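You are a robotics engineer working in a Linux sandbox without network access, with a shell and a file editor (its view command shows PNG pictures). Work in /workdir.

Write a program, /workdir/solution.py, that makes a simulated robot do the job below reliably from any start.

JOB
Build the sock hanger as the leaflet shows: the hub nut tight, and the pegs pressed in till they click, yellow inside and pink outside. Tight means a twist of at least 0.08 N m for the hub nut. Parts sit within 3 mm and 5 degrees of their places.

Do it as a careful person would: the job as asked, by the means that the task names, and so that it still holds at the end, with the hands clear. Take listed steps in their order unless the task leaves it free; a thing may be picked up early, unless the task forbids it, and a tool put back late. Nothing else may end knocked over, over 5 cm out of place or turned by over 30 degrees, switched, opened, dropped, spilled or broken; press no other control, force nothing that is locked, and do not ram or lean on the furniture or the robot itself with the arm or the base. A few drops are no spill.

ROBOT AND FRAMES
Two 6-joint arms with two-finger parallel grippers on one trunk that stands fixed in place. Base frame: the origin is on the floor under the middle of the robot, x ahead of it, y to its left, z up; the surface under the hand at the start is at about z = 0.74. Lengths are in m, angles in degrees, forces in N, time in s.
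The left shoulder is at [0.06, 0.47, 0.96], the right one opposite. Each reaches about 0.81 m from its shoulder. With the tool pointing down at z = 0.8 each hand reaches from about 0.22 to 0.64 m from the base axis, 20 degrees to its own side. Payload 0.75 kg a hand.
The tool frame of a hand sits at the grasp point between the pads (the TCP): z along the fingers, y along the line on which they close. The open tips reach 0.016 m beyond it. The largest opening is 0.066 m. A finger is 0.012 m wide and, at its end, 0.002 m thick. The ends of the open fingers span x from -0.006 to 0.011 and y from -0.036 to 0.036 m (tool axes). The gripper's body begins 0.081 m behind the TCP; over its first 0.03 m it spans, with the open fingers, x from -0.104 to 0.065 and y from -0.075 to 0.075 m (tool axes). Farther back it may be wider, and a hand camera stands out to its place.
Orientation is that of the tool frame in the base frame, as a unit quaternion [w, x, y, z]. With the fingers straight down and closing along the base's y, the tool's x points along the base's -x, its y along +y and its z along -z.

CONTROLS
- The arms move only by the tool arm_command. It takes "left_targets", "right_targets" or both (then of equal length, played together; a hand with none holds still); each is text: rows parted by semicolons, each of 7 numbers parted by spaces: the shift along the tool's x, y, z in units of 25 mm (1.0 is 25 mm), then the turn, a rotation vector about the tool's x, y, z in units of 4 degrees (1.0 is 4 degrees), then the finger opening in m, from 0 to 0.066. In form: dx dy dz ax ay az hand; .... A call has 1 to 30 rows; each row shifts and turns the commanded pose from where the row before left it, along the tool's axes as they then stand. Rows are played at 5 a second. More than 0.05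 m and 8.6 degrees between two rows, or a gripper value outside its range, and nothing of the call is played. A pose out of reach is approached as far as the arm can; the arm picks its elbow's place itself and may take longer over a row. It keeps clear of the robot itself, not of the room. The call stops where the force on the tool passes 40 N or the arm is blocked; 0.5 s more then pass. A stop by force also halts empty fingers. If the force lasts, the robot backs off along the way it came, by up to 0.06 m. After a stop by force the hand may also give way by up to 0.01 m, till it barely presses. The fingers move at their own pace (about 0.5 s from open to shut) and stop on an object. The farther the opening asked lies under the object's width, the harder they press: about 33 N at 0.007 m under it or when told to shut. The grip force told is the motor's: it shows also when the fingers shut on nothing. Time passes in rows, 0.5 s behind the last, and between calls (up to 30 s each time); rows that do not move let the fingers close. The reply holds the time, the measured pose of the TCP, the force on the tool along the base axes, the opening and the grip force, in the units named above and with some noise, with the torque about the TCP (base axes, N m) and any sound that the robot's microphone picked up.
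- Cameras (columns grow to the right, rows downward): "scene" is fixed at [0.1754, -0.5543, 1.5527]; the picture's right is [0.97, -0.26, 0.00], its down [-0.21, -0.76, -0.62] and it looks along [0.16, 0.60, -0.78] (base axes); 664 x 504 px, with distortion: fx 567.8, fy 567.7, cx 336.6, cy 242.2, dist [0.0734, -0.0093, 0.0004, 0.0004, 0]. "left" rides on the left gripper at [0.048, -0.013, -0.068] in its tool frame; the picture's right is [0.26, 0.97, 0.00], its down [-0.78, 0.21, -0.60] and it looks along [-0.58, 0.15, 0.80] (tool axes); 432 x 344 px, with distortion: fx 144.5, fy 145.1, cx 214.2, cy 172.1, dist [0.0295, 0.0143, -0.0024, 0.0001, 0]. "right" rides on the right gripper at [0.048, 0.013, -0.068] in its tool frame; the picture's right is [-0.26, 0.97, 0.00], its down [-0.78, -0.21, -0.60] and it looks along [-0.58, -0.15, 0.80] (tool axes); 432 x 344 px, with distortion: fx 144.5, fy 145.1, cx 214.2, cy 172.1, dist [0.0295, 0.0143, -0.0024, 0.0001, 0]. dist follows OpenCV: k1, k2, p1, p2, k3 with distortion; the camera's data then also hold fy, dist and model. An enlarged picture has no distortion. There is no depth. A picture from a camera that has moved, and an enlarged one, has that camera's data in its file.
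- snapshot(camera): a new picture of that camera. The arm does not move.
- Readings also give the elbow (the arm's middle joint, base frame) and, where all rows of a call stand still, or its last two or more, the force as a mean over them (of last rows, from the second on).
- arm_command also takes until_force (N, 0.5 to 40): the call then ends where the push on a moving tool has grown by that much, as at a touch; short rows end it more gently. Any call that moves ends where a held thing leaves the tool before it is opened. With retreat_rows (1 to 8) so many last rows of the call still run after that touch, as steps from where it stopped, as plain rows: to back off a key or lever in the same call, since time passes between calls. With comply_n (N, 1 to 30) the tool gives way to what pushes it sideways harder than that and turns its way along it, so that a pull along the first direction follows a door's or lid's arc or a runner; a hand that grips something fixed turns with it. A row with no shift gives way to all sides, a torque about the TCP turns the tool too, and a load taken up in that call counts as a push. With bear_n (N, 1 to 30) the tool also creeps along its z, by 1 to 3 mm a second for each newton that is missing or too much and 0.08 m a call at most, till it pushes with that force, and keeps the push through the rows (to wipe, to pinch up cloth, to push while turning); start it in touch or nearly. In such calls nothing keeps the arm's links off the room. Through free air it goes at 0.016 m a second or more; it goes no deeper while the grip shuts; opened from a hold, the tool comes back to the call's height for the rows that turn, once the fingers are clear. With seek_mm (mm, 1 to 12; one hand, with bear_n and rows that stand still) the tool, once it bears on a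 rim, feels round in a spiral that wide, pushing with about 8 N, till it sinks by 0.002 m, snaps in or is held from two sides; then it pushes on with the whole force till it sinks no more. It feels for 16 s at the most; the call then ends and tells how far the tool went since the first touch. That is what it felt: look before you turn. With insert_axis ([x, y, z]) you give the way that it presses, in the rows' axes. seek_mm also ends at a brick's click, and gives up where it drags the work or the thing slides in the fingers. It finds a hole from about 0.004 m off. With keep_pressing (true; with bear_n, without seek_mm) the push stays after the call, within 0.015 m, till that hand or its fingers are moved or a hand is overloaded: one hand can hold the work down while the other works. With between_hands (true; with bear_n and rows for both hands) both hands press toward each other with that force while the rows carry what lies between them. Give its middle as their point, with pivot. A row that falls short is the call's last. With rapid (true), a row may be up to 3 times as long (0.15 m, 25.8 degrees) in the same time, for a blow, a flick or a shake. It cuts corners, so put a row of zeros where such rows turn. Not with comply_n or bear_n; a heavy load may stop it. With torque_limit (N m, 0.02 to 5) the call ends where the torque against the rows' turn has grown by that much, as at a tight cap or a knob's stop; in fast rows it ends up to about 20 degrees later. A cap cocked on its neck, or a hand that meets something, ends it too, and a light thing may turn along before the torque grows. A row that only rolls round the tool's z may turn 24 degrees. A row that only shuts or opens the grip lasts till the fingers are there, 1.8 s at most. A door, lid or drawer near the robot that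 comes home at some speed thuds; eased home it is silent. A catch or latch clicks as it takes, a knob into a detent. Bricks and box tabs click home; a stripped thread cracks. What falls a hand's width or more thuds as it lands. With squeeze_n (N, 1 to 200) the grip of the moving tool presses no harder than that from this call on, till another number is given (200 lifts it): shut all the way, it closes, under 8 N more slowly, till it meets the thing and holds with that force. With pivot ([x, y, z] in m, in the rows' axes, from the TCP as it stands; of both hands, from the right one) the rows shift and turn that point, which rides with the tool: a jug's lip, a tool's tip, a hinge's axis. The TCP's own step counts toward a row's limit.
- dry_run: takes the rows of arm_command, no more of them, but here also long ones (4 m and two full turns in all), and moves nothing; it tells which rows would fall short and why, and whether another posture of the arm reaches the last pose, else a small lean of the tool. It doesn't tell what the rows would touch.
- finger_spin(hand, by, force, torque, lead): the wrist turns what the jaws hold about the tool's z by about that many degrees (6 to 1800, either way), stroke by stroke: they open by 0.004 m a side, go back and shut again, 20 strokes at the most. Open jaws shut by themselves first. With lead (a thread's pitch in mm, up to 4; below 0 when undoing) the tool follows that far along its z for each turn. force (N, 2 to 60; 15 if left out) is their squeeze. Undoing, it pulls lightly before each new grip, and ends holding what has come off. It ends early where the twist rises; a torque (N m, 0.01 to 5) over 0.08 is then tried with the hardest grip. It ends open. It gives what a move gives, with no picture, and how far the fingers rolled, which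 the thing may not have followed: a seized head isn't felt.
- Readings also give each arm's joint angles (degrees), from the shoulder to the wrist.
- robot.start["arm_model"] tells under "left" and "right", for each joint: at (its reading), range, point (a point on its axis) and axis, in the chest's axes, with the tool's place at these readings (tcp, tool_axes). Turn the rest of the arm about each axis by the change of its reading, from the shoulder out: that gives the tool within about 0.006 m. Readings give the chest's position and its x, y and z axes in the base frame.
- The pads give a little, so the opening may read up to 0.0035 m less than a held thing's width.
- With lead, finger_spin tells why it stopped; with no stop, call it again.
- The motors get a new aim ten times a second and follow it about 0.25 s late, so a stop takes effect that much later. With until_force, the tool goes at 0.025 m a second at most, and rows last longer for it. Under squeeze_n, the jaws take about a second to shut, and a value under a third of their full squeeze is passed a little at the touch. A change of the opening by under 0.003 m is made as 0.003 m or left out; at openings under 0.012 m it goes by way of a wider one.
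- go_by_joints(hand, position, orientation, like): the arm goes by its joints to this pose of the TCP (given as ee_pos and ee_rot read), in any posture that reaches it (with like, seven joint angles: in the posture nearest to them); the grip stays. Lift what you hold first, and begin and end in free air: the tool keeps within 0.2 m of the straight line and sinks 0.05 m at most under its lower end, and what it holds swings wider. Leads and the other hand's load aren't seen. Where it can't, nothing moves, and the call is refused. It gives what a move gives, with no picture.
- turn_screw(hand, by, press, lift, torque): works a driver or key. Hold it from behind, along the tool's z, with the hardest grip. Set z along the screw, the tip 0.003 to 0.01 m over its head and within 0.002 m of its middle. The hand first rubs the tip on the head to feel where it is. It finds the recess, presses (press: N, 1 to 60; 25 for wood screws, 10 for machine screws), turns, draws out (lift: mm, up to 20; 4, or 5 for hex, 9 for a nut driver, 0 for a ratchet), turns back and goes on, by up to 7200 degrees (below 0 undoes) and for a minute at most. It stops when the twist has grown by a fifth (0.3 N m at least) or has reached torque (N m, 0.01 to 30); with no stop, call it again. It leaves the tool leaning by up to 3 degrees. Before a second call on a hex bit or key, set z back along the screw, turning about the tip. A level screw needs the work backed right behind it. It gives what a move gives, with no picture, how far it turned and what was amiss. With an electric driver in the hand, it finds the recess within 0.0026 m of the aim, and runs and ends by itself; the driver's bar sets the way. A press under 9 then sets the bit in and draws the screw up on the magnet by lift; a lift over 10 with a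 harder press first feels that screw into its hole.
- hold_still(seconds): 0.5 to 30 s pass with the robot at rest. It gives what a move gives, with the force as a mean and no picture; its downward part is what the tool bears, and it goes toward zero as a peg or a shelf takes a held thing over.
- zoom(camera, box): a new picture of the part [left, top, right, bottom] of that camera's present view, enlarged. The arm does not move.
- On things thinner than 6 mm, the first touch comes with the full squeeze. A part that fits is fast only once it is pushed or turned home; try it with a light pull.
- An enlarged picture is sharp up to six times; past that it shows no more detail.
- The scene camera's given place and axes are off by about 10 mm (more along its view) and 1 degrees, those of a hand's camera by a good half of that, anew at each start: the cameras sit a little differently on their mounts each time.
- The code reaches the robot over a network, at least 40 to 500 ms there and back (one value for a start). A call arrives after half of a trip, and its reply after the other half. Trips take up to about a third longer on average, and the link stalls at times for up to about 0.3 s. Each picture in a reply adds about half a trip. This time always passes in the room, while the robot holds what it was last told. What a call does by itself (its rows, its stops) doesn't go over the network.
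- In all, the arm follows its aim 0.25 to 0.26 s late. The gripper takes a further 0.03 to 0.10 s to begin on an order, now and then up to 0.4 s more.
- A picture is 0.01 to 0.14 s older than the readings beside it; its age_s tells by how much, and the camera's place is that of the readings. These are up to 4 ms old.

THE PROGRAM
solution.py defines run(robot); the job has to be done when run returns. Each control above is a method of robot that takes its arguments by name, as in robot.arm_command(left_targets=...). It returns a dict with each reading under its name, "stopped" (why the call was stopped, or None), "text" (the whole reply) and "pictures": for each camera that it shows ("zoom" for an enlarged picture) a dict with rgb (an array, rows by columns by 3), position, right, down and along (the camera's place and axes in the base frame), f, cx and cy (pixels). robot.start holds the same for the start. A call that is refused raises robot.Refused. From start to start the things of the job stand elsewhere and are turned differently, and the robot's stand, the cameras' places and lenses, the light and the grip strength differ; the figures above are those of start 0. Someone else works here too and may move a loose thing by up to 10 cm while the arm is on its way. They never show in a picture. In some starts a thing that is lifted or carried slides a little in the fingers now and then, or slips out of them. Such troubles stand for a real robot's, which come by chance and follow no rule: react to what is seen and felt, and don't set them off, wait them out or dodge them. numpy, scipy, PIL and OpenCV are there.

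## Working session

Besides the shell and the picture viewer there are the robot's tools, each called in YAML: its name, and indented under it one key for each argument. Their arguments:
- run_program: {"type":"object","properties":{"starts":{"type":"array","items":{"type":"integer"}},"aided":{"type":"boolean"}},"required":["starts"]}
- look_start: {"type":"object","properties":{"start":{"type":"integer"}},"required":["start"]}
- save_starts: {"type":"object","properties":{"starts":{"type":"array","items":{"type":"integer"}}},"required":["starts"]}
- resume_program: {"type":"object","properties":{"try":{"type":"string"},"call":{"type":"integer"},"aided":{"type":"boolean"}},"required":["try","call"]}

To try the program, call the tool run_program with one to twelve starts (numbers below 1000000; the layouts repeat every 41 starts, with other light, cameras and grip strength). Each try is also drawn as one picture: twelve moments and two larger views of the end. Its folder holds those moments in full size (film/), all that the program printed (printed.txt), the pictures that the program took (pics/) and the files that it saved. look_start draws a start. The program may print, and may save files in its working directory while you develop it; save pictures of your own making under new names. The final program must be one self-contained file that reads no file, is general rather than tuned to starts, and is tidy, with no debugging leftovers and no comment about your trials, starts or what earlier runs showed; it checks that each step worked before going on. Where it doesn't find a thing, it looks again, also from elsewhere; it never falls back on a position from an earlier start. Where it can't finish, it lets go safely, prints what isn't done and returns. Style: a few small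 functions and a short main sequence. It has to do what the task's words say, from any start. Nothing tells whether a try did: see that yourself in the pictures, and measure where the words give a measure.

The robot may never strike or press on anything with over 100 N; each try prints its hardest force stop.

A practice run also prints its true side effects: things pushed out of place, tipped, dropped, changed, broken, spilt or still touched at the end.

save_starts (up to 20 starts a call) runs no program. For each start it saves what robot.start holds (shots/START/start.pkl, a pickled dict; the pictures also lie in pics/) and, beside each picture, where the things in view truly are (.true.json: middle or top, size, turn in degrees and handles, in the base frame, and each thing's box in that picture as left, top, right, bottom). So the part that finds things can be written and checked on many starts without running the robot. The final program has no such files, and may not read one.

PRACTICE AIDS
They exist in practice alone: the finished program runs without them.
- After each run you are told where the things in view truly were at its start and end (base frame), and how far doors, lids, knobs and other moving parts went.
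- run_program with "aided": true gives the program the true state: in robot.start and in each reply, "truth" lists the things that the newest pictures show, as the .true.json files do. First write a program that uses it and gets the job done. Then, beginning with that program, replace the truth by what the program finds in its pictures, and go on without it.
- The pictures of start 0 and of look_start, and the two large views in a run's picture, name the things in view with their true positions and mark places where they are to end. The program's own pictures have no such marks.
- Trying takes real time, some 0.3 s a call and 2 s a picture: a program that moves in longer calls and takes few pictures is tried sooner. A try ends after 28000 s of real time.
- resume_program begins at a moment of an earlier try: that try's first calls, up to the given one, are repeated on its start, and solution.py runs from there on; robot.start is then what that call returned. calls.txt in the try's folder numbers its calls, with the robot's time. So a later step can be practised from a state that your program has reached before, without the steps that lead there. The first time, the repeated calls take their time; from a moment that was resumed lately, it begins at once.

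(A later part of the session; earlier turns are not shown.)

```bash
cd /workdir && cat build.sh && wc -l src/*.py && cat src/a_geometry.py src/b_vision.py
```

```text
#!/bin/sh
# usage: build.sh [experiment]   (no argument: the final program)
if [ -z "$1" ]; then cat src/[a-y]_*.py > solution.py; else cat src/[a-y]_*.py $1 src/z_debug.py > solution.py; fi
  183 src/a_geometry.py
  135 src/b_vision.py
  209 src/c_hand.py
  121 src/d_things.py
  119 src/e_table.py
  145 src/f_handling.py
  249 src/g_job.py
   52 src/z_debug.py
 1213 total
"""Builds the sock hanger: arms on the hub's pins, the nut on top, then the yellow and the pink pegs.

Lengths are in mm and angles in degrees; a pose is a 4x4 matrix. Parts are found by fitting their
edges in the hand cameras' pictures, and a held part is steered by what one picture shows of it
and of its seat.
"""
import itertools

import cv2
import numpy as np
from numpy.linalg import inv, norm
from scipy.ndimage import gaussian_filter1d
from scipy.spatial import ConvexHull, cKDTree
from scipy.spatial.transform import Rotation


class Trouble(Exception):
    """A step did not work out."""


# ---------------------------------------------------------------- poses

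def rot(vector):
    return cv2.Rodrigues(np.radians(np.array(vector, float)))[0]


def pose(x=0., y=0., z=0., yaw=0., lean=(0, 0, 0)):
    T = np.eye(4)
    T[:3, :3] = rot(lean) @ rot([0, 0, yaw])
    T[:3, 3] = x, y, z
    return T


def frame(R, position):
    T = pose(*position)
    T[:3, :3] = Rotation.from_matrix(R).as_matrix()
    return T


def carried(T, points):
    return np.asarray(points) @ T[:3, :3].T + T[:3, 3]


def six(T):
    """Shift and rotation vector of a pose."""
    return np.r_[T[:3, 3], np.degrees(Rotation.from_matrix(T[:3, :3]).as_rotvec())]


def wrap(angle, span=360):
    return (angle + span / 2) % span - span / 2


def heading(v):
    return np.degrees(np.arctan2(v[1], v[0]))


def lean_of(T):
    axis = np.cross([0, 0, 1], T[:3, 2])
    return axis / max(norm(axis), 1e-9) * np.degrees(np.arctan2(norm(axis), T[2, 2]))


def yaw_of(T):
    return heading(rot(-lean_of(T)) @ T[:3, 0])


def level(T):
    return pose(*T[:3, 3], yaw_of(T))


def raised(T, height):
    return pose(z=height) @ T


# ---------------------------------------------------------------- shapes

def ring(radius, z, x=0., y=0., n=24):
    a = np.arange(n) * 2 * np.pi / n
    return np.c_[x + radius * np.cos(a), y + radius * np.sin(a), np.full(n, z)]


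def cylinder(radius, z0, z1, x=0., n=24):
    return np.vstack([ring(radius, z0, x, n=n), ring(radius, z1, x, n=n)])


def prism(corners, z0, z1):
    return np.array([(x, y, z) for x, y in corners for z in (z0, z1)], float)


def box(x0, x1, half, z0, z1):
    return prism([(x0, half), (x0, -half), (x1, half), (x1, -half)], z0, z1)


def rod(a, b, radius, z):
    section = ring(radius, 0, n=12)[:, [2, 0, 1]] @ rot([0, 0, heading(np.subtract(b, a))]).T
    return np.vstack([section + (*a, z), section + (*b, z)])


class Shape:
    """Convex solids and flat loops of one colour, with points spaced along their edges."""

    def __init__(self, colour, solids, loops=()):
        self.colour, self.solids = colour, [np.array(s, float) for s in solids]
        self.corners = np.vstack(self.solids)
        self.middle = (self.corners.min(0) + self.corners.max(0)) / 2
        self.radius = norm(self.corners - self.middle, axis=1).max()
        self.planes, lines, up = [], [], np.array([0, 0, 1.])
        for k, solid in enumerate(self.solids):
            hull = ConvexHull(solid)
            self.planes.append(np.unique(hull.equations.round(5), axis=0))
            for i, (corners, neighbours) in enumerate(zip(hull.simplices, hull.neighbors)):
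                for j, other in enumerate(neighbours):
                    n1, n2 = hull.equations[i, :3], hull.equations[other, :3]
                    if other > i and n1 @ n2 < .9999:
                        lines.append((*solid[np.delete(corners, j)], n1, n2, k))
        lines += [(a, b, up, up, -1) for loop in loops for a, b in zip(loop, np.roll(loop, 1, 0))]
        rows = []
        for a, b, n1, n2, k in lines:
            n = max(1, round(norm(b - a) / 1.5))
            rows += [[*(a + t * (b - a)), *(b - a) / norm(b - a), *n1, *n2, k] for t in (np.arange(n) + .5) / n]
        rows = np.array(rows)
        for k, planes in enumerate(self.planes):
            inside = (rows[:, :3] @ planes[:, :3].T + planes[:, 3]).max(1) < .05
            rows = rows[~inside | (rows[:, 12] == k) | (rows[:, 12] < 0)]
        self.points, self.tangents, self.n1, self.n2 = np.split(rows[:, :12], 4, 1)
        self.crease = ((self.n1 * self.n2).sum(1) < .8) | (rows[:, 12] < 0)

    def hides(self, points, eye, margin):
        rays, hidden = eye - points, np.zeros(len(points), bool)
        near = norm(np.cross(rays, self.middle - points), axis=1) < (self.radius + 1) * norm(rays, axis=1)
        for planes in self.planes if near.any() else ():
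            rate = rays[near] @ planes[:, :3].T
            t = (margin - points[near] @ planes[:, :3].T - planes[:, 3]) / np.where(abs(rate) < 1e-9, 1e-9, rate)
            hidden[near] |= np.where(rate < 0, t, 0).max(1).clip(0) < np.where(rate >= 0, t, 1).min(1).clip(None, 1)
        return hidden

    def visible(self, T, others):
        """The edge points that a camera sees; all poses are in the camera's frame."""
        eye = inv(T)[:3, 3]
        front1, front2 = (((eye - self.points) * n).sum(1) > 0 for n in (self.n1, self.n2))
        seen = np.flatnonzero((self.crease & (front1 | front2)) | (front1 != front2))
        seen = seen[~self.hides(self.points[seen], eye, -.15)]
        for shape, place in others:
            seen = seen[~shape.hides(carried(inv(place) @ T, self.points[seen]), inv(place)[:3, 3], .7)]
        return seen


def fingers(gap, length):
    """Both fingers in the hand frame: origin between the tips, z toward the wrist, x toward the camera."""
    return Shape('dark', [[(x, side * (gap / 2 + y), z) for z in (.01, length) for x, y in (
        (5.1 + .275 * z, .128 * z), (5.1 + .192 * z, .433 * z), (-5.1 - .345 * z, .09 * z), (-5.1 - .345 * z, .433 * z))]
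        for side in (1, -1)])


WEDGE = prism([(42.85, 0), (40.35, 12.65), (31.2, 3.25), (31.2, -3.25), (40.35, -12.65)], 3, 15.6)
HOOK = [(43, 0), (87, 0)] + [carried(pose(112, 0, 0, a), [22, 0, 0])[:2] for a in range(-150, 130, 38)]
SEATS = [pose(yaw=30 + 60 * k) @ pose(28) for k in range(6)]
HUB = Shape('white', [cylinder(43, 0, 3, n=48), cylinder(7.9, 3, 15.8), cylinder(5.9, 15.8, 29.3)]
            + [rod(a, b, 3.3, 3) for a, b in zip(HOOK, HOOK[1:])]
            + [carried(pose(yaw=60 * k), WEDGE) for k in range(6)]
            + [carried(seat, cylinder(3.5, 3, 13.9)) for seat in SEATS])
HOLES = {'yellow': pose(55, 0, 15.5), 'pink': pose(110, 0, 15.5)}
ARM = Shape('teal', [cylinder(8.4, 3.7, 15.5), cylinder(8.7, 0, 15.5, 55), cylinder(8.7, 0, 15.5, 110),
                     box(0, 19.5, 5.85, 3.7, 15.5), box(18.5, 110, 5.85, 0, 15.5)],
            [ring(3.8, 15.5), ring(4.7, 15.5, 55), ring(4.7, 15.5, 110), prism([(19, -5), (19, 5)], 15.5, 15.5)[::2]])
NUT = Shape('white', [cylinder(37.6, 1.4, 4, n=48)], [ring(6.15, 19), ring(14.4, 19)])
PEG_SIDE = [(8.9, 4.8), (6.1, 32.5), (6.5, 48.5), (3.5, 62.4)]
PEGS = {colour: Shape(colour, [cylinder(9, 0, 4.8)] + [np.vstack([box(-x, x, 6, z, z) for x, z in PEG_SIDE[k:k + 2]])
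                                                       for k in range(3)]) for colour in HOLES}
SLOTS = [pose(x, y) for x in (-50, 0, 50) for y in (-69, -23, 23, 69)]
BOARD_TOP, NUT_HOME = 17.6, 15.6


class Part:
    """A shape within a model. give weighs how firmly each of its six freedoms is tied to its home."""

    def __init__(self, shape, home=np.eye(4), give=None, parent=None):
        self.shape, self.home, self.give, self.parent = shape, home, give, parent
        self.place, self.match = self.rest(), 0.

    def rest(self):
        return self.parent.place @ self.home if self.parent else self.home


# ---------------------------------------------------------------- pictures

class Picture:
    """A picture without distortion, with its colours sorted against that of the wooden table."""

    def __init__(self, data, eye, wood):
        self.eye, self.f, self.centre = eye, data['f'], np.array([data['cx'], data['cy']])
        self.image = cv2.GaussianBlur(data['rgb'].astype(np.float32), (0, 0), .7)
        self.size = np.array(self.image.shape[1::-1])
        log = np.log(cv2.GaussianBlur(self.image, (0, 0), .8) + 8)
        a, b, bright = log[..., 1] - log[..., 0], log[..., 2] - log[..., 1], self.image.max(2)
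        if wood is None:
            brown = (a > -.55) & (a < -.17) & (b > -.55) & (b < -.17) & (bright > 70)
            wood = (np.median(a[brown]), np.median(b[brown])) if brown.mean() > .02 else (-.3, -.36)
        self.wood, a, b = wood, a - wood[0], b - wood[1]
        teal = a > .47
        dark = (bright < 100) & ~teal & (a + b > .2) & (a > .05)
        pink, yellow = (b - a > .3) & (a < .08), (b < -.25) & ~teal
        self.masks = dict(teal=teal, dark=dark, white=(a + b > .3) & (a > .12) & ~teal & ~dark,
                          pink=pink, yellow=yellow, peg=pink | yellow)

    def pixels(self, points):
        return self.centre + self.f * points[..., :2] / np.maximum(points[..., 2:], 1)

    def sample(self, image, points, outside=0.):
        """The image's values where these points of the base frame appear."""
        at = self.pixels(carried(inv(self.eye), points)).clip(-9, 9999).astype(np.float32)
        return cv2.remap(image.astype(np.float32), at[..., 0], at[..., 1], cv2.INTER_LINEAR, borderValue=outside)

    def outline(self, placed, shrink=1):
        out = np.zeros(self.size[::-1] // shrink, np.uint8)
        for shape, T in placed:
            for solid in shape.solids:
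                corners = ((self.pixels(carried(T, solid)) + .5) / shrink - .5).clip(-2000, 2000)
                cv2.fillConvexPoly(out, cv2.convexHull((corners * 8).astype(np.int32)), 1, shift=3)
        return out

    def edges(self, points, tangents, reach):
        """For each model point: its normal in the picture, the nearest edge along that, and the edge's weight."""
        at = self.pixels(points)
        along = self.pixels(points + .1 * tangents) - at
        along /= norm(along, axis=1)[:, None] + 1e-12
        normal = np.c_[-along[:, 1], along[:, 0]]
        steps, profile = np.arange(-reach - 2, reach + 2.1, .5), 0
        for side in (-1, 0, 1):
            grid = ((at + side * along)[:, None] + steps[:, None] * normal[:, None]).astype(np.float32)
            profile += cv2.remap(self.image, grid[..., 0], grid[..., 1], cv2.INTER_LINEAR,
                                 borderMode=cv2.BORDER_REPLICATE) / 3
        slope, steps = norm(profile[:, 2:] - profile[:, :-2], axis=2), steps[2:-2]
        before, peak, after = slope[:, :-2], slope[:, 1:-1], slope[:, 2:]
        score = ((peak > before) & (peak >= after) & (peak > 4)) * np.sqrt(peak.clip(0, 60)) * np.exp(-.75 * (steps / reach) ** 2)
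        best = np.arange(len(at)), score.argmax(1)
        before, peak, after, found = before[best], peak[best], after[best], score[best] > 0
        offset = steps[best[1]] + .25 * (before - after) / np.minimum(before - 2 * peak + after, -1e-6)
        return normal, (at * normal).sum(1) + np.where(found, offset, 0), found * peak.clip(0, 30) / 30

    def shows(self, points):
        at = self.pixels(points)
        return (at > 2).all(1) & (at < self.size - 3).all(1) & (points[:, 2] > 10)


def search(picture, parts, guesses, reach, blockers, shrink=3):
    """Slides the model's outline over the patches of its colours. Returns the poses, the best first."""
    colours = {'peg' if part.shape.colour in PEGS else part.shape.colour for part in parts}
    field = np.any([picture.masks[colour] for colour in colours], 0) * 2. - 1
    if 'dark' not in colours:
        field[picture.masks['dark'] | (picture.outline(blockers) > 0)] = 0
    w, h = picture.size // shrink
    field = cv2.resize(field[:h * shrink, :w * shrink].astype(np.float32), (int(w), int(h)), interpolation=cv2.INTER_AREA)
    centre, found = np.mean([carried(part.place, part.shape.middle) for part in parts], 0), []
    for T in guesses:
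        T, scale = T.copy(), picture.f / max(carried(T, centre)[2], 20) / shrink
        for span in (int(reach * scale) + 1, max(2, int(reach * scale / 3))):
            body = picture.outline([(part.shape, T @ part.place) for part in parts], shrink).astype(np.float32)
            template = body - 2 * cv2.GaussianBlur(body, (0, 0), 3 * scale) * (1 - body)
            _, score, _, (u, v) = cv2.minMaxLoc(cv2.matchTemplate(np.pad(field, span), template, cv2.TM_CCORR))
            middle = carried(T, centre)
            ray = middle / middle[2] + np.array([u - span, v - span, 0]) * shrink / picture.f
            T[:3, 3] += ray * (middle @ T[:3, 2]) / (ray @ T[:3, 2]) - middle
        found.append((score / (norm(template) + 1), T))
    return [T for _, T in sorted(found, key=lambda entry: -entry[0])]


def track(picture, parts, T, blockers, give, rest):
    """Fits the model's edges to the picture's. Returns its pose, the share of edges that match, and the parts' places."""
    places, matches = [part.place for part in parts], [0.] * len(parts)
    ties = np.concatenate([np.zeros(6) + give] + [part.give or [1e6] * 6 for part in parts])
    for turn, reach in enumerate((14, 10, 8, 6, 5, 3, 2, 2)):
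        placed = [(part.shape, T @ place) for part, place in zip(parts, places)]
        if turn in (0, 2, 5):
            seen = [shape.visible(P, placed[:k] + placed[k + 1:] + blockers) for k, (shape, P) in enumerate(placed)]
        seen = [i[picture.shows(carried(P, shape.points[i]))] for i, (shape, P) in zip(seen, placed)]
        owner = np.repeat(np.arange(len(parts)), [len(i) for i in seen])
        if len(owner) < 20:
            return T, 0., places, matches
        own = [part.shape.points[i] for part, i in zip(parts, seen)]
        normal, target, strength = picture.edges(
            np.vstack([carried(P, points) for (_, P), points in zip(placed, own)]),
            np.vstack([shape.tangents[i] @ P[:3, :3].T for (shape, P), i in zip(placed, seen)]), reach)
        for step in range(4):
            model = np.vstack([carried(place, points) for place, points in zip(places, own)])
            X = carried(T, model)
            error = target - (picture.pixels(X) * normal).sum(1)
            weight = strength / (1 + (4 * error / reach) ** 2) ** (2 if step else 1)
            pull = picture.f / X[:, 2:] * np.c_[normal, -(normal * X[:, :2]).sum(1) / X[:, 2]] @ T[:3, :3]
            J = np.zeros((len(X), len(ties)))
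            J[:, :6] = np.c_[pull, np.radians(np.cross(model, pull))]
            strain = [six(inv(T) @ rest)] + [np.zeros(6)] * len(parts)
            for k, part in enumerate(parts):
                if part.give:
                    local = pull[owner == k] @ places[k][:3, :3]
                    J[owner == k, 6 * k + 6:6 * k + 12] = np.c_[local, np.radians(np.cross(own[k], local))]
                    strain[k + 1] = six(inv(places[k]) @ part.rest())
            damping = np.tile([1, 1, 1, .3, .3, .3], len(parts) + 1) * reach / 2
            change = np.linalg.solve(J.T @ (J * weight[:, None]) + np.diag(ties + damping),
                                     J.T @ (weight * error) + ties * np.concatenate(strain))
            T, *places = [P @ pose(*d[:3], lean=d[3:]) for P, d in zip([T] + places, change.reshape(-1, 6))]
    good = (abs(error) < 1) & (strength > 0)
    return T, good.mean(), places, [good[owner == k].sum() / max(20, len(i)) for k, i in enumerate(seen)]


def fit(picture, parts, guesses, blockers=(), reach=0, give=0, rest=None):
    """The model's pose in the base frame and how well it matches; loose parts get their new places."""
    view = inv(picture.eye)
    blockers, starts = [(shape, view @ T) for shape, T in blockers], [view @ T for T in guesses]
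    if reach:
        scaled = [frame(T[:3, :3], T[:3, 3] * scale) for T in starts for scale in (.92, 1, 1.08)]
        starts = search(picture, parts, scaled, reach, blockers)[:3]
    fits = [track(picture, parts, T, blockers, give, T if rest is None else view @ rest) for T in starts]
    T, match, places, matches = max(fits, key=lambda result: result[1])
    for part, place, part.match in zip(parts, places, matches):
        part.place = place
    return picture.eye @ T, match
```

```bash
cd /workdir && cat src/c_hand.py src/d_things.py
```

```text
# ---------------------------------------------------------------- hands

TIP = pose(3.6, 0, 16, lean=(180, 0, 0))
BODY = np.array([(x, y, 97) for x in np.linspace(-104, 65, 5) for y in np.linspace(-75, 75, 5)]
                + [(x, y, 50) for x in (-22, 20) for y in (-40, 40)] + [(48, 0, 72)])
TABLE = 740.
STIFFNESS = 200e3


class Hand:
    """One arm. Its poses are those of the hand frame, corrected for the tilt that its readings miss."""
    reply = None

    def __init__(self, robot, side):
        self.robot, self.side, self.sign = robot, side, 1 if side == 'left' else -1
        self.shoulder = np.array([60., 470 * self.sign, 960])
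        self.gap, self.tilt, self.wood, self.held = 66, np.eye(3), None, None
        data = robot.start['pictures'][side]
        self.f, self.centre = data['f'], np.array([data['cx'], data['cy']])
        self.size = np.array(data['rgb'].shape[1::-1])
        Hand.reply = robot.start
        self.camera = inv(self.at()) @ frame(np.c_[data['right'], data['down'], data['along']],
                                             1000 * np.array(data['position']))

    def read(self, name):
        return np.array(Hand.reply[f'{self.side}_{name}'])

    def width(self):
        return 1000 * float(self.read('finger_gap'))

    def load(self):
        return self.read('contact_force')[2]

    def bearing(self, T):
        return heading(T[:3, 3] - self.shoulder)

    def distance(self, points):
        return norm(np.asarray(points)[..., :2] - self.shoulder[:2], axis=-1)

    def roll(self, T):
        return wrap(yaw_of(T) - self.bearing(T) - 180)

    def skew(self, T):
        Z = rot([0, 0, self.bearing(T)])
        return Z @ self.tilt @ Z.T

    def at(self):
        T = frame(Rotation.from_quat(np.roll(self.read('ee_rot'), -1)).as_matrix(), 1000 * self.read('ee_pos'))
        return frame(self.skew(T) @ T[:3, :3], T[:3, 3]) @ TIP

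    def as_read(self, T):
        tool = T @ inv(TIP)
        tool[:3, :3] = self.skew(tool).T @ tool[:3, :3]
        return tool

    def straighten(self, T):
        """Learns the hand's tilt from a thing that lies flat on the table, and returns that thing's pose anew."""
        before = self.at()
        Z = rot([0, 0, self.bearing(before)])
        self.tilt = Z.T @ rot(-lean_of(T)) @ Z @ self.tilt
        return level(self.at() @ inv(before) @ T)

    def stretch(self, T):
        """How far the arm has to reach out for this pose; it ends at 606 and gets unsteady before that."""
        x, y, z = carried(self.as_read(T), [0, 0, -200]) - self.shoulder
        return max(norm([x, y, z]), 302 + norm([np.hypot(x, y) - 302, min(z - 47, 0)]))

    def leaned(self, T, lean):
        """The pose with its wrist tipped toward the shoulder."""
        return frame(rot(rot([0, 0, self.bearing(T)]) @ [0, -lean, 0]) @ T[:3, :3], T[:3, 3])

    def viewpoint(self, T, distance):
        """A pose that has this place in view; for far places the hand leans, so that the arm stays bent."""
        lean = np.clip((self.distance(T[:3, 3]) - 530) / 7, 0, 45)
        return self.leaned(pose(*T[:2, 3], TABLE, self.bearing(T)), lean) @ pose(-60, 0, distance + 1.3 * lean, 180)

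    def strained(self, force):
        """The pose to ask for so that the soft joints press straight down by this much more."""
        T = self.at()
        for joint in (1000 * self.read('elbow'), self.shoulder):
            bend = np.degrees(np.cross(T[:3, 3] - joint, [0, 0, -force]) / STIFFNESS)
            T = pose(*joint, lean=bend) @ pose(*-joint) @ T
        return T

    def rows(self, goals, step):
        """Steps in the tool's own axes that lead through the goals; the wrist rolls the way that avoids its stop."""
        poses = [self.at()]
        for goal in goals:
            start = poses[-1]
            turn = np.clip(self.roll(goal), -172, 172) + self.bearing(goal) - self.roll(start) - self.bearing(start)
            tip = lean_of(goal) - lean_of(start)
            n = int(np.ceil(max(1, norm((goal - start)[:3, 3]) / step, (abs(turn) + norm(tip)) / 8)))
            poses += [pose(*(start + t * (goal - start))[:3, 3], yaw_of(start) + t * turn, lean_of(start) + t * tip)
                      for t in np.arange(1, n + 1) / n]
        tools = [self.as_read(T) for T in poses]
        return [six(inv(a) @ b) for a, b in zip(tools, tools[1:])]

    def targets(self, rows):
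        return {f'{self.side}_targets': ';'.join(
            ' '.join(f'{v:.4f}' for v in (*row[:3] / 25, *row[3:] / 4, self.gap / 1000)) for row in rows)}

    def can_reach(self, T):
        row = six(inv(self.as_read(self.at())) @ self.as_read(T))
        return 'every row is in reach' in self.robot.dry_run(**self.targets([row]))['text']

    def play(self, rows, **options):
        """False if the call was stopped."""
        for i in range(0, len(rows), 30):
            Hand.reply = self.robot.arm_command(**self.targets(rows[i:i + 30]), **options)
            if Hand.reply['stopped']:
                return False
        return True

    def move(self, *goals, step=30):
        return self.play(self.rows(goals, step))

    def travel(self, goal, clear=125):
        """Goes to the goal over the tops of the things on the table."""
        for _ in range(3):
            ends = [self.at(), goal]
            over = [raised(T, max(0, TABLE + clear - T[2, 3])) for T in ends]
            over = [pose(*rot([0, 0, self.bearing(T)]) @ [min(0, 570 - self.stretch(T)), 0, 0]) @ T for T in over]
            if self.move(*over * int(norm((ends[1] - ends[0])[:2, 3]) > 25), goal):
                return
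        raise Trouble(f'the {self.side} arm is blocked')

    def land(self, goal, rise=16):
        """Comes down on the goal, always from the same side, so that the joints' friction acts alike each time."""
        aside = pose(*rot([0, 0, self.bearing(goal)]) @ [3, 7, rise + 2])
        self.move(aside @ goal, raised(goal, rise), goal, step=4)

    def press(self, force):
        """Presses down until a click is heard or the force is reached. True for a click."""
        for _ in range(int(force / 2) + 2):
            if self.load() > force or not self.move(self.strained(min(3, 38 - self.load())), step=4):
                break
            if 'heard' in Hand.reply['text']:
                return True
        return False

    def unload(self):
        for _ in range(4):
            if self.load() > 3:
                self.move(self.strained(-.8 * self.load()), step=5)

    def lift(self, height):
        """Takes up the joints' friction first, so that the hand rises straight."""
        self.unload()
        start = self.at()
        for _ in range(5):
            if self.at()[2, 3] < start[2, 3] + .7:
                self.move(self.strained(-3), step=5)
        self.move(raised(start, min(height, 14)), step=4)
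        if height > 14:
            self.move(raised(start, height), step=12)

    def grip(self, gap):
        self.gap = gap
        self.play([np.zeros(6)] * 2)

    def let_go(self, rise):
        self.unload()
        self.grip(min(66, self.width() + 18))
        self.held = None
        self.lift(rise)

    def look(self, points=None):
        """A picture enlarged to these points, or the whole view, taken once the hand is at rest."""
        for _ in range(8):
            before, Hand.reply = self.at(), self.robot.hold_still(seconds=.5)
            if norm((self.at() - before)[:3, 3]) < 1.5:
                break
        corners = np.r_[0, 0, self.size]
        if points is not None:
            X = carried(inv(self.at() @ self.camera), points)
            at = (self.centre + self.f * X[:, :2] / X[:, 2:].clip(10)).clip(0, self.size)
            half = self.size * np.clip((np.ptp(at, axis=0) / self.size).max(), .17, 1) / 2
            middle = ((at.min(0) + at.max(0)) / 2).clip(half, self.size - half)
            corners = np.r_[middle - half, middle + half]
        reply = self.robot.zoom(camera=self.side, box=[int(round(v)) for v in corners])
        Hand.reply = {**Hand.reply, **reply}
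        picture = Picture(reply['pictures']['zoom'], self.at() @ self.camera, self.wood)
        self.wood = picture.wood
        return picture

    def blockers(self):
        held = [(self.held.shape, self.at() @ self.held.place)] if self.held else []
        return [(fingers(self.width(), 70), self.at())] + held

    def find_fingers(self):
        """Measures where the camera really sits, from the outline of the fingers. False if they do not show."""
        self.grip(62)
        picture = self.look(carried(self.at(), box(-20, 20, 50, -10, 20)))
        picture.image = picture.image.max(2, keepdims=True).repeat(3, 2).clip(75, 135) * 2
        T, match = fit(picture, [Part(fingers(self.width(), 30))], [self.at()], reach=22, give=[0, 0, 0, 300, 300, 300])
        found = match > .35 and norm((T - self.at())[:3, 3]) < 25
        if found:
            self.camera = inv(T) @ picture.eye
        return found

    def find_held(self, picture, reach=0):
        """Measures how the held part sits between the fingers."""
        held, here = self.held, self.at()
        T, held.match = fit(picture, [Part(held.shape)], [here @ held.place], self.blockers()[:1], reach,
                            held.give, here @ held.home)
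        if held.match > .45:
            held.place = inv(here) @ T


# ---------------------------------------------------------------- things

FLAT, FREE, GRIPPED = [0, 0, 0, 200, 200, 0], [0, 0, 0, 3, 3, 0], [0, 20, 0, 30, 1, 30]
SWINGS, STANDS, SCREWED = [2e3] * 5 + [0], [60, 60, 600, 60, 60, 2], [2e3, 2e3, 0, 2e3, 2e3, 2e3]
ANY_YAW = range(0, 360, 12)


class Thing:
    """A model that lies on the table, and where it was seen last."""

    def __init__(self, name, parts, colour, area, yaws=ANY_YAW):
        self.name, self.parts, self.colour, self.area, self.yaws = name, parts, colour, area, yaws
        self.pose, self.match, self.beside = None, 0., []

    def where(self, part):
        return self.pose @ part.place

    def corners(self, margin=0, part=None):
        points = np.vstack([carried(self.where(p), p.shape.corners) for p in ([part] if part else self.parts)])
        return np.vstack([points + shift for shift in ring(margin, 0, n=4)])

    def refit(self, hand, picture, reach=0, yaws=(0,), give=FLAT):
        """Moves the model to where the picture shows it. False if it does not show there."""
        guesses, places = [self.pose @ pose(yaw=yaw) for yaw in yaws], [part.place for part in self.parts]
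        T, self.match = fit(picture, self.parts, guesses, hand.blockers() + self.beside, reach, give)
        if self.match < .45 or abs(T[2, 3] - TABLE) > 40 or norm(lean_of(T)) > 16:
            for part, place in zip(self.parts, places):
                part.place = place
            return False
        self.pose = hand.straighten(T) if give is FREE else level(T)
        return True

    def see(self, hand, part=None, reach=0, **options):
        return self.refit(hand, hand.look(self.corners(12 + reach, part)), reach, **options)

    def search(self, hand):
        """Looks for the thing round its last place, then closely. False if it is not there."""
        return self.see(hand, reach=110, yaws=self.yaws, give=self.give) and self.confirm(hand) and self.match > .55

    give = FLAT

    def confirm(self, hand):
        return self.see(hand, give=self.give)


class Arm(Thing):
    """A loose arm. Its two ends look nearly alike."""

    def __init__(self, hanger):
        super().__init__('arm', [Part(ARM, pose(-55))], 'teal', 2300, range(0, 180, 12))
        self.beside = [(ARM, hanger.where(arm)) for arm in hanger.arms]

    def confirm(self, hand):
        return self.see(hand, yaws=(0, 180))


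class Hanger(Thing):
    """The hub with all that has been put on it."""
    give = FREE

    def __init__(self):
        super().__init__('hub', [Part(HUB)], 'white', 7500)
        self.arms, self.nut, self.pegs = [], None, []

    def free_seats(self):
        return [seat for seat in SEATS if not any(arm.home is seat for arm in self.arms)]

    def free_arms(self, colour):
        return [arm for arm in self.arms if not any(p.parent is arm and p.shape.colour == colour for p in self.pegs)]

    def swings(self):
        return np.array([yaw_of(inv(arm.home) @ arm.place) for arm in self.arms])

    def refit(self, hand, picture, reach=0, yaws=(0,), give=FLAT):
        if not self.arms or len(yaws) == 1:
            return super().refit(hand, picture, reach, yaws, give)
        before = self.pose
        self.pose = level(fit(picture, self.parts, [before @ pose(yaw=a) for a in yaws], hand.blockers(), reach, FLAT)[0])
        self.find_hook(picture)
        self.find_swings(picture)
        found = super().refit(hand, picture, give=give)
        self.pose = self.pose if found else before
        return found

    def find_hook(self, picture):
        hook = np.array([(x, 0, 3) for x in range(50, 90, 5)] + [(x, y, 3) for x, y in HOOK[1:]])
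        turned = np.array([carried(self.pose @ pose(yaw=yaw), hook) for yaw in range(360)])
        shares = gaussian_filter1d(picture.sample(picture.masks['white'], turned).mean(1), 1.5, mode='wrap')
        if shares.max() > .3:
            self.pose = self.pose @ pose(yaw=shares.argmax())

    def find_swings(self, picture):
        coloured = picture.masks['teal'] | picture.masks['peg']
        strip = np.array([[(x, y, 15.5) for x in range(20, 116, 4)] for y in (-4, 0, 4)])
        for arm in self.arms:
            places = [arm.place] + [arm.rest() @ pose(yaw=swing) for swing in range(-16, 17, 2)]
            shares = [picture.sample(coloured, carried(self.pose @ place, strip)).mean() for place in places]
            if max(shares) > shares[0] + .1:
                arm.place = places[np.argmax(shares)]
        for peg in self.pegs:
            peg.place = peg.rest()


class Board(Thing):
    """The pegs that still stand in their board."""
    give = FREE

    def __init__(self):
        pegs = [Part(PEGS['yellow'], raised(slot, BOARD_TOP), STANDS) for slot in SLOTS]
        super().__init__('peg board', pegs, 'peg', 1e5, range(0, 180, 10))

    def confirm(self, hand):
        picture = hand.look(self.corners(12))
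        if not self.refit(hand, picture, give=FREE if len(self.parts) > 5 else FLAT):
            return False
        for peg in self.parts:
            top = carried(self.where(peg), box(-2, 2, 4, 52, 62))[None]
            peg.shape = PEGS[max(PEGS, key=lambda colour: picture.sample(picture.masks[colour], top).mean())]
        return True
```

```bash
cd /workdir && cat src/e_table.py src/f_handling.py
```

```text
# ---------------------------------------------------------------- the table

CELL = 5
GRID = np.stack(np.meshgrid(np.arange(150, 850, CELL), np.arange(-600, 700, CELL), [TABLE + 8], indexing='ij'), -1)[:, :, 0]
PLATE = np.array([(x, y, 0) for x in range(-78, 79, 13) for y in range(-96, 97, 12)])


def disc(diameter):
    return cv2.getStructuringElement(cv2.MORPH_ELLIPSE, (diameter // CELL | 1,) * 2)


def gap_to(points, others):
    """The distance on the table from each point to the nearest of the others."""
    return cKDTree(np.vstack([others, [9e3] * 3])[:, :2]).query(points[..., :2])[0]


class Table:
    """The two hands and what they know of the table: its free top, the patches of colour on it, and the things."""

    def __init__(self, robot):
        self.hands = self.left, self.right = Hand(robot, 'left'), Hand(robot, 'right')
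        self.hanger, self.board = Hanger(), Board()
        self.nut = Thing('nut', [Part(NUT)], 'white', 5000, (0,))
        self.patches, self.top, self.room = {}, {}, None

    def park(self, hand):
        rest = pose(290, 450 * hand.sign, 1000, 180)
        if norm((hand.at() - rest)[:3, 3]) > 50:
            hand.travel(rest, 150)

    def use(self, hand):
        for other in self.hands:
            if other is not hand:
                self.park(other)
        return hand

    def survey(self, hand, shift=0):
        """Charts the table from three places. What is not wood and wider than any part is no free table top."""
        self.patches[hand], self.top[hand] = [], np.zeros(GRID.shape[:2], bool)
        self.use(hand).gap = 0 if hand.held else 66
        for x, y, lean in ((310, 230, 0), (360, 200, 17), (400, 170, 30)):
            hand.travel(pose(x, (y + shift) * hand.sign, 1030, 180 - 15 * hand.sign, (0, -lean, 0)))
            picture = hand.look()
            wood = (picture.sample(~np.any(list(picture.masks.values()), 0), GRID) > .5).astype(np.uint8)
            top = cv2.morphologyEx(cv2.morphologyEx(wood, cv2.MORPH_OPEN, disc(15)), cv2.MORPH_CLOSE, disc(125)) > 0
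            self.top[hand] |= top
            for colour in ('white', 'teal', 'peg'):
                count, labels = cv2.connectedComponents((top & (picture.sample(picture.masks[colour], GRID) > .5)).astype(np.uint8))
                patches = [GRID[labels == k] for k in range(1, count)]
                self.patches[hand] += [(colour, cells) for cells in patches if len(cells) > 30]

    def cells(self, colour):
        return [cells for patches in self.patches.values() for c, cells in patches if c == colour]

    def measure_room(self):
        """How far each cell is from the leaflet, the robot's stand and the sides of the area that the parts lie in."""
        parts = np.vstack([self.loose_arms(), self.plate(), self.hanger.corners(), self.nut.corners()])
        low, high = parts.min(0) - 55, parts.max(0) + 55
        top = np.any(list(self.top.values()), 0) & (GRID[..., :2] > low[:2]).all(2) & (GRID[..., 1] < high[1])
        top |= gap_to(GRID, parts) < 15
        self.room = gap_to(GRID, GRID[~top])

    def plate(self):
        return carried(self.board.pose, PLATE)

    def loose_arms(self):
        """The teal cells that do not belong to the hanger."""
        seated = [carried(self.hanger.where(arm), [x, 0, 0]) for arm in self.hanger.arms for x in range(0, 111, 10)]
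        patches = [cells[gap_to(cells, np.reshape(seated, (-1, 3))) > 26] for cells in self.cells('teal')]
        return np.vstack([cells for cells in patches if len(cells) > 30] + [np.zeros((0, 3))])

    def clutter(self, thing):
        """Points of all that is in the way of this thing, but for the loose arms."""
        others = [other for other in (self.hanger, self.nut) if other not in (thing, None)]
        return np.vstack([self.plate()] + [other.corners() for other in others])

    def best_place(self, thing, radius, cost):
        """The place with room for the thing at which the cost, given for each cell, is least."""
        room = np.minimum(self.room, gap_to(GRID, self.clutter(thing)))
        total = cost + 3 * (radius - room).clip(0) + .1 * (radius + 30 - room).clip(0)
        return GRID[np.unravel_index(total.argmin(), total.shape)][:2], total

    def candidates(self, thing):
        """The places of the patches that may be the thing, the most likely first."""
        patches = self.cells(thing.colour)
        if thing is self.board and patches:
            patches = [np.vstack(patches)] + patches
        if thing is self.nut:
            patches = [cells for cells in patches if gap_to(cells, self.hanger.corners()).mean() > 22]
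        patches.sort(key=lambda cells: abs(np.log(len(cells) * CELL ** 2 / thing.area)))
        return [pose(*np.median(cells, 0)[:2], TABLE) for cells in patches]

    def inspect(self, thing, place, hand=None):
        """Goes to look for the thing round this place."""
        hand = self.use(hand or min(self.hands, key=lambda hand: hand.distance(place[:3, 3])))
        before, thing.pose = thing.pose, place
        hand.gap = 0 if hand.held else 66
        hand.travel(hand.viewpoint(place, 150 + 8 * min(len(thing.parts) - 1, 8)))
        found = thing.search(hand)
        thing.pose = thing.pose if found else before
        return found

    def find(self, thing, hand=None):
        """Looks where the thing was last, then wherever a fresh survey suggests."""
        if thing.pose is not None and self.inspect(thing, thing.pose, hand):
            return
        for shift in (0, -70, 70):
            if thing.pose is not None or shift:
                for other in self.hands:
                    self.survey(other, shift)
            tried = np.zeros((0, 3))
            for place in self.candidates(thing):
                if len(tried) < 4 and gap_to(place[:3, 3], tried) > 50:
                    tried = np.vstack([tried, place[:3, 3]])
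                    if self.inspect(thing, place, hand):
                        return
        raise Trouble(f'the {thing.name} is not to be seen')


# ---------------------------------------------------------------- handling

class Hold:
    """How a kind of part is taken: the width that the fingers read, the height that clears it, and the grips."""

    def __init__(self, width, hover, grips):
        self.width, self.hover, self.grips = width, hover, grips


AROUND = range(0, 360, 20)
HOLDS = {ARM: Hold(10.9, 22, [pose(38, 0, 3.5, 180), pose(38, 0, 3.5), pose(75, 0, 3.5, 180), pose(75, 0, 3.5)]),
         HUB: Hold(10.2, 20, [pose(0, 0, 19.5, yaw) for yaw in AROUND]),
         NUT: Hold(29.7, 20, [pose(yaw=yaw) @ pose(3.6, 0, 9) for yaw in AROUND]),
         **{peg: Hold(10.9, 60, [pose(0, 0, 10, yaw) @ pose(lean=(0, pitch, 0)) for yaw in (0, 180)
                                 for pitch in (0, 7, -7, 14, -14, 20, -20)]) for peg in PEGS.values()}}
LEANS = (0, 8, 16, 24, 32, 40, 46, -12, -24)


def effort(table, hand, T, among_pegs=False):
    """0 for an easy pose of the hand, more for an awkward one, and infinite if it is out of reach or collides."""
    stretch, roll, body = hand.stretch(T), abs(hand.roll(T)), carried(T, BODY)
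    in_board = (abs(carried(inv(table.board.pose), body)) < [65, 85, 90]).all(1).any()
    if stretch > 590 or body[:, 2].min() < TABLE + 15 or in_board and not among_pegs:
        return np.inf
    return max(0, stretch - 552) ** 2 / 25 + 3 * max(0, roll - 165) + roll / 100 + norm(lean_of(T)) / 2


def plan(table, hands, start, grips, goals, leans=(0,), among_pegs=False):
    """The easiest way to move a part from its start to one of the goals, each given with its cost.

    Returns the hand, its pose in the part's frame and the number of the goal, or None.
    """
    options = []
    for hand, grip, lean in itertools.product(hands, grips, leans):
        T = hand.leaned(start @ grip, lean)
        T = raised(T, 14 * abs(T[2, 1]))
        cost = effort(table, hand, T, among_pegs) + 60 * abs(T[2, 1])
        if cost < np.inf and abs(T[2, 1]) < .4:
            options += [(cost + extra + effort(table, hand, goal @ inv(start) @ T), hand, inv(start) @ T, k)
                        for k, (extra, goal) in enumerate(goals)]
    for cost, hand, grip, k in sorted(options, key=lambda option: option[0])[:25]:
        if cost < np.inf and all(table.use(hand).can_reach(T @ grip) for T in (start, goals[k][1])):
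            return hand, grip, k
    return None


def approach(hand, thing, part, grip):
    """Brings the open fingers down round the part and shuts them."""
    hold = HOLDS[part.shape]

    def goal(height):
        return raised(level(thing.where(part)) @ grip, height)

    hand.gap = hold.width + 19
    hand.travel(goal(hold.hover + 35))
    if not thing.refit(hand, hand.look(thing.corners(45, part)), 20):
        raise Trouble(f'the {thing.name} is not where it was')
    hand.land(goal(hold.hover))
    if not thing.refit(hand, hand.look(thing.corners(30, part)), 6):
        raise Trouble(f'the {thing.name} is not where it was')
    hand.land(goal(0), rise=hold.hover)
    hand.grip(0)
    if abs(hand.width() - hold.width) > 3.5:
        hand.let_go(hold.hover + 20)
        raise Trouble(f'the fingers missed the {thing.name}')


def take(hand, thing, part, grip):
    approach(hand, thing, part, grip)
    hand.held = Part(part.shape, inv(grip), GRIPPED)
    hand.held.place = inv(hand.at()) @ level(thing.where(part)) @ pose(0, 0, 0)
    hand.lift(HOLDS[part.shape].hover + 25)
    check_held(hand)


def check_held(hand):
    if abs(hand.width() - HOLDS[hand.held.shape].width) > 3.5:
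        hand.held = None
        raise Trouble('a part slipped out of the fingers')


def put(hand, goal):
    """Sets the held part down on the table."""
    goal = goal @ inv(hand.held.home)
    hand.travel(raised(goal, 25))
    check_held(hand)
    for depth in (0, 4, 8, 12):
        hand.move(raised(goal, -depth), step=4)
        if hand.at()[2, 3] > goal[2, 3] - depth + 3:
            break
    hand.let_go(40)


def bring(table, thing, part, radius, place, yaws):
    """Moves the thing to the place. If neither hand can, it goes between the hands, from where the other can."""
    arms = table.loose_arms()
    arms = arms[gap_to(arms, carried(thing.where(part), part.shape.points)) > 25]
    between = np.maximum(*(hand.distance(GRID) for hand in table.hands)) + 3 * (radius - gap_to(GRID, arms)).clip(0)
    for place, yaws in ((place, yaws), (table.best_place(thing, radius, between)[0], range(0, 360, 45))):
        goals = [pose(*place, thing.pose[2, 3], yaw) for yaw in yaws]
        outline, others = carried(inv(thing.pose), thing.corners()), np.vstack([arms, table.clutter(thing)])
        goals = [(4 * max(0, 25 - gap_to(carried(goal, outline), others).min()), goal @ part.place) for goal in goals]
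        choice = plan(table, table.hands, thing.where(part), HOLDS[part.shape].grips, goals, LEANS)
        if choice:
            hand, grip, k = choice
            take(table.use(hand), thing, part, grip)
            thing.pose = goals[k][1] @ inv(part.place)
            return put(hand, goals[k][1])
    raise Trouble(f'the {thing.name} is out of reach')


def compare(hand, hanger, seat, reach=0):
    """The held part's offset from its seat, from one picture of both."""
    check_held(hand)
    toward = pose(*seat()[:3, 3], yaw_of(hand.at()))
    picture = hand.look(carried(toward, box(-45, 75, 55, 0, 20)))
    hand.find_held(picture)
    if not hanger.refit(hand, picture, reach, give=FREE if reach else FLAT):
        hand.lift(40)
        raise Trouble('the hanger is not where it was')
    return six(inv(seat()) @ hand.at() @ hand.held.place)[:3]


def insert(hand, hanger, seat, contact):
    """Lowers the held part till it has entered its seat, which it first meets at the height of contact."""
    def goal(height):
        return raised(level(seat()), contact + height) @ inv(hand.held.place)

    hand.travel(goal(45))
    compare(hand, hanger, seat, 15)
    hand.land(goal(12))
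    compare(hand, hanger, seat)
    for nudge in [(0, 0, 0)] * 2 + list(ring(1, 0, n=4)):
        hand.land(pose(*nudge) @ goal(-4), rise=22)
        offset = compare(hand, hanger, seat)
        if offset[2] > contact - 2.5 and norm(offset[:2]) < 2:
            hand.press(hand.load() + 4)
            offset = compare(hand, hanger, seat)
        if offset[2] < contact - 2 and norm(offset[:2]) < 2.5:
            return offset[2]
        hand.lift(14)
    hand.lift(50)
    raise Trouble('a part does not go into its seat')
```

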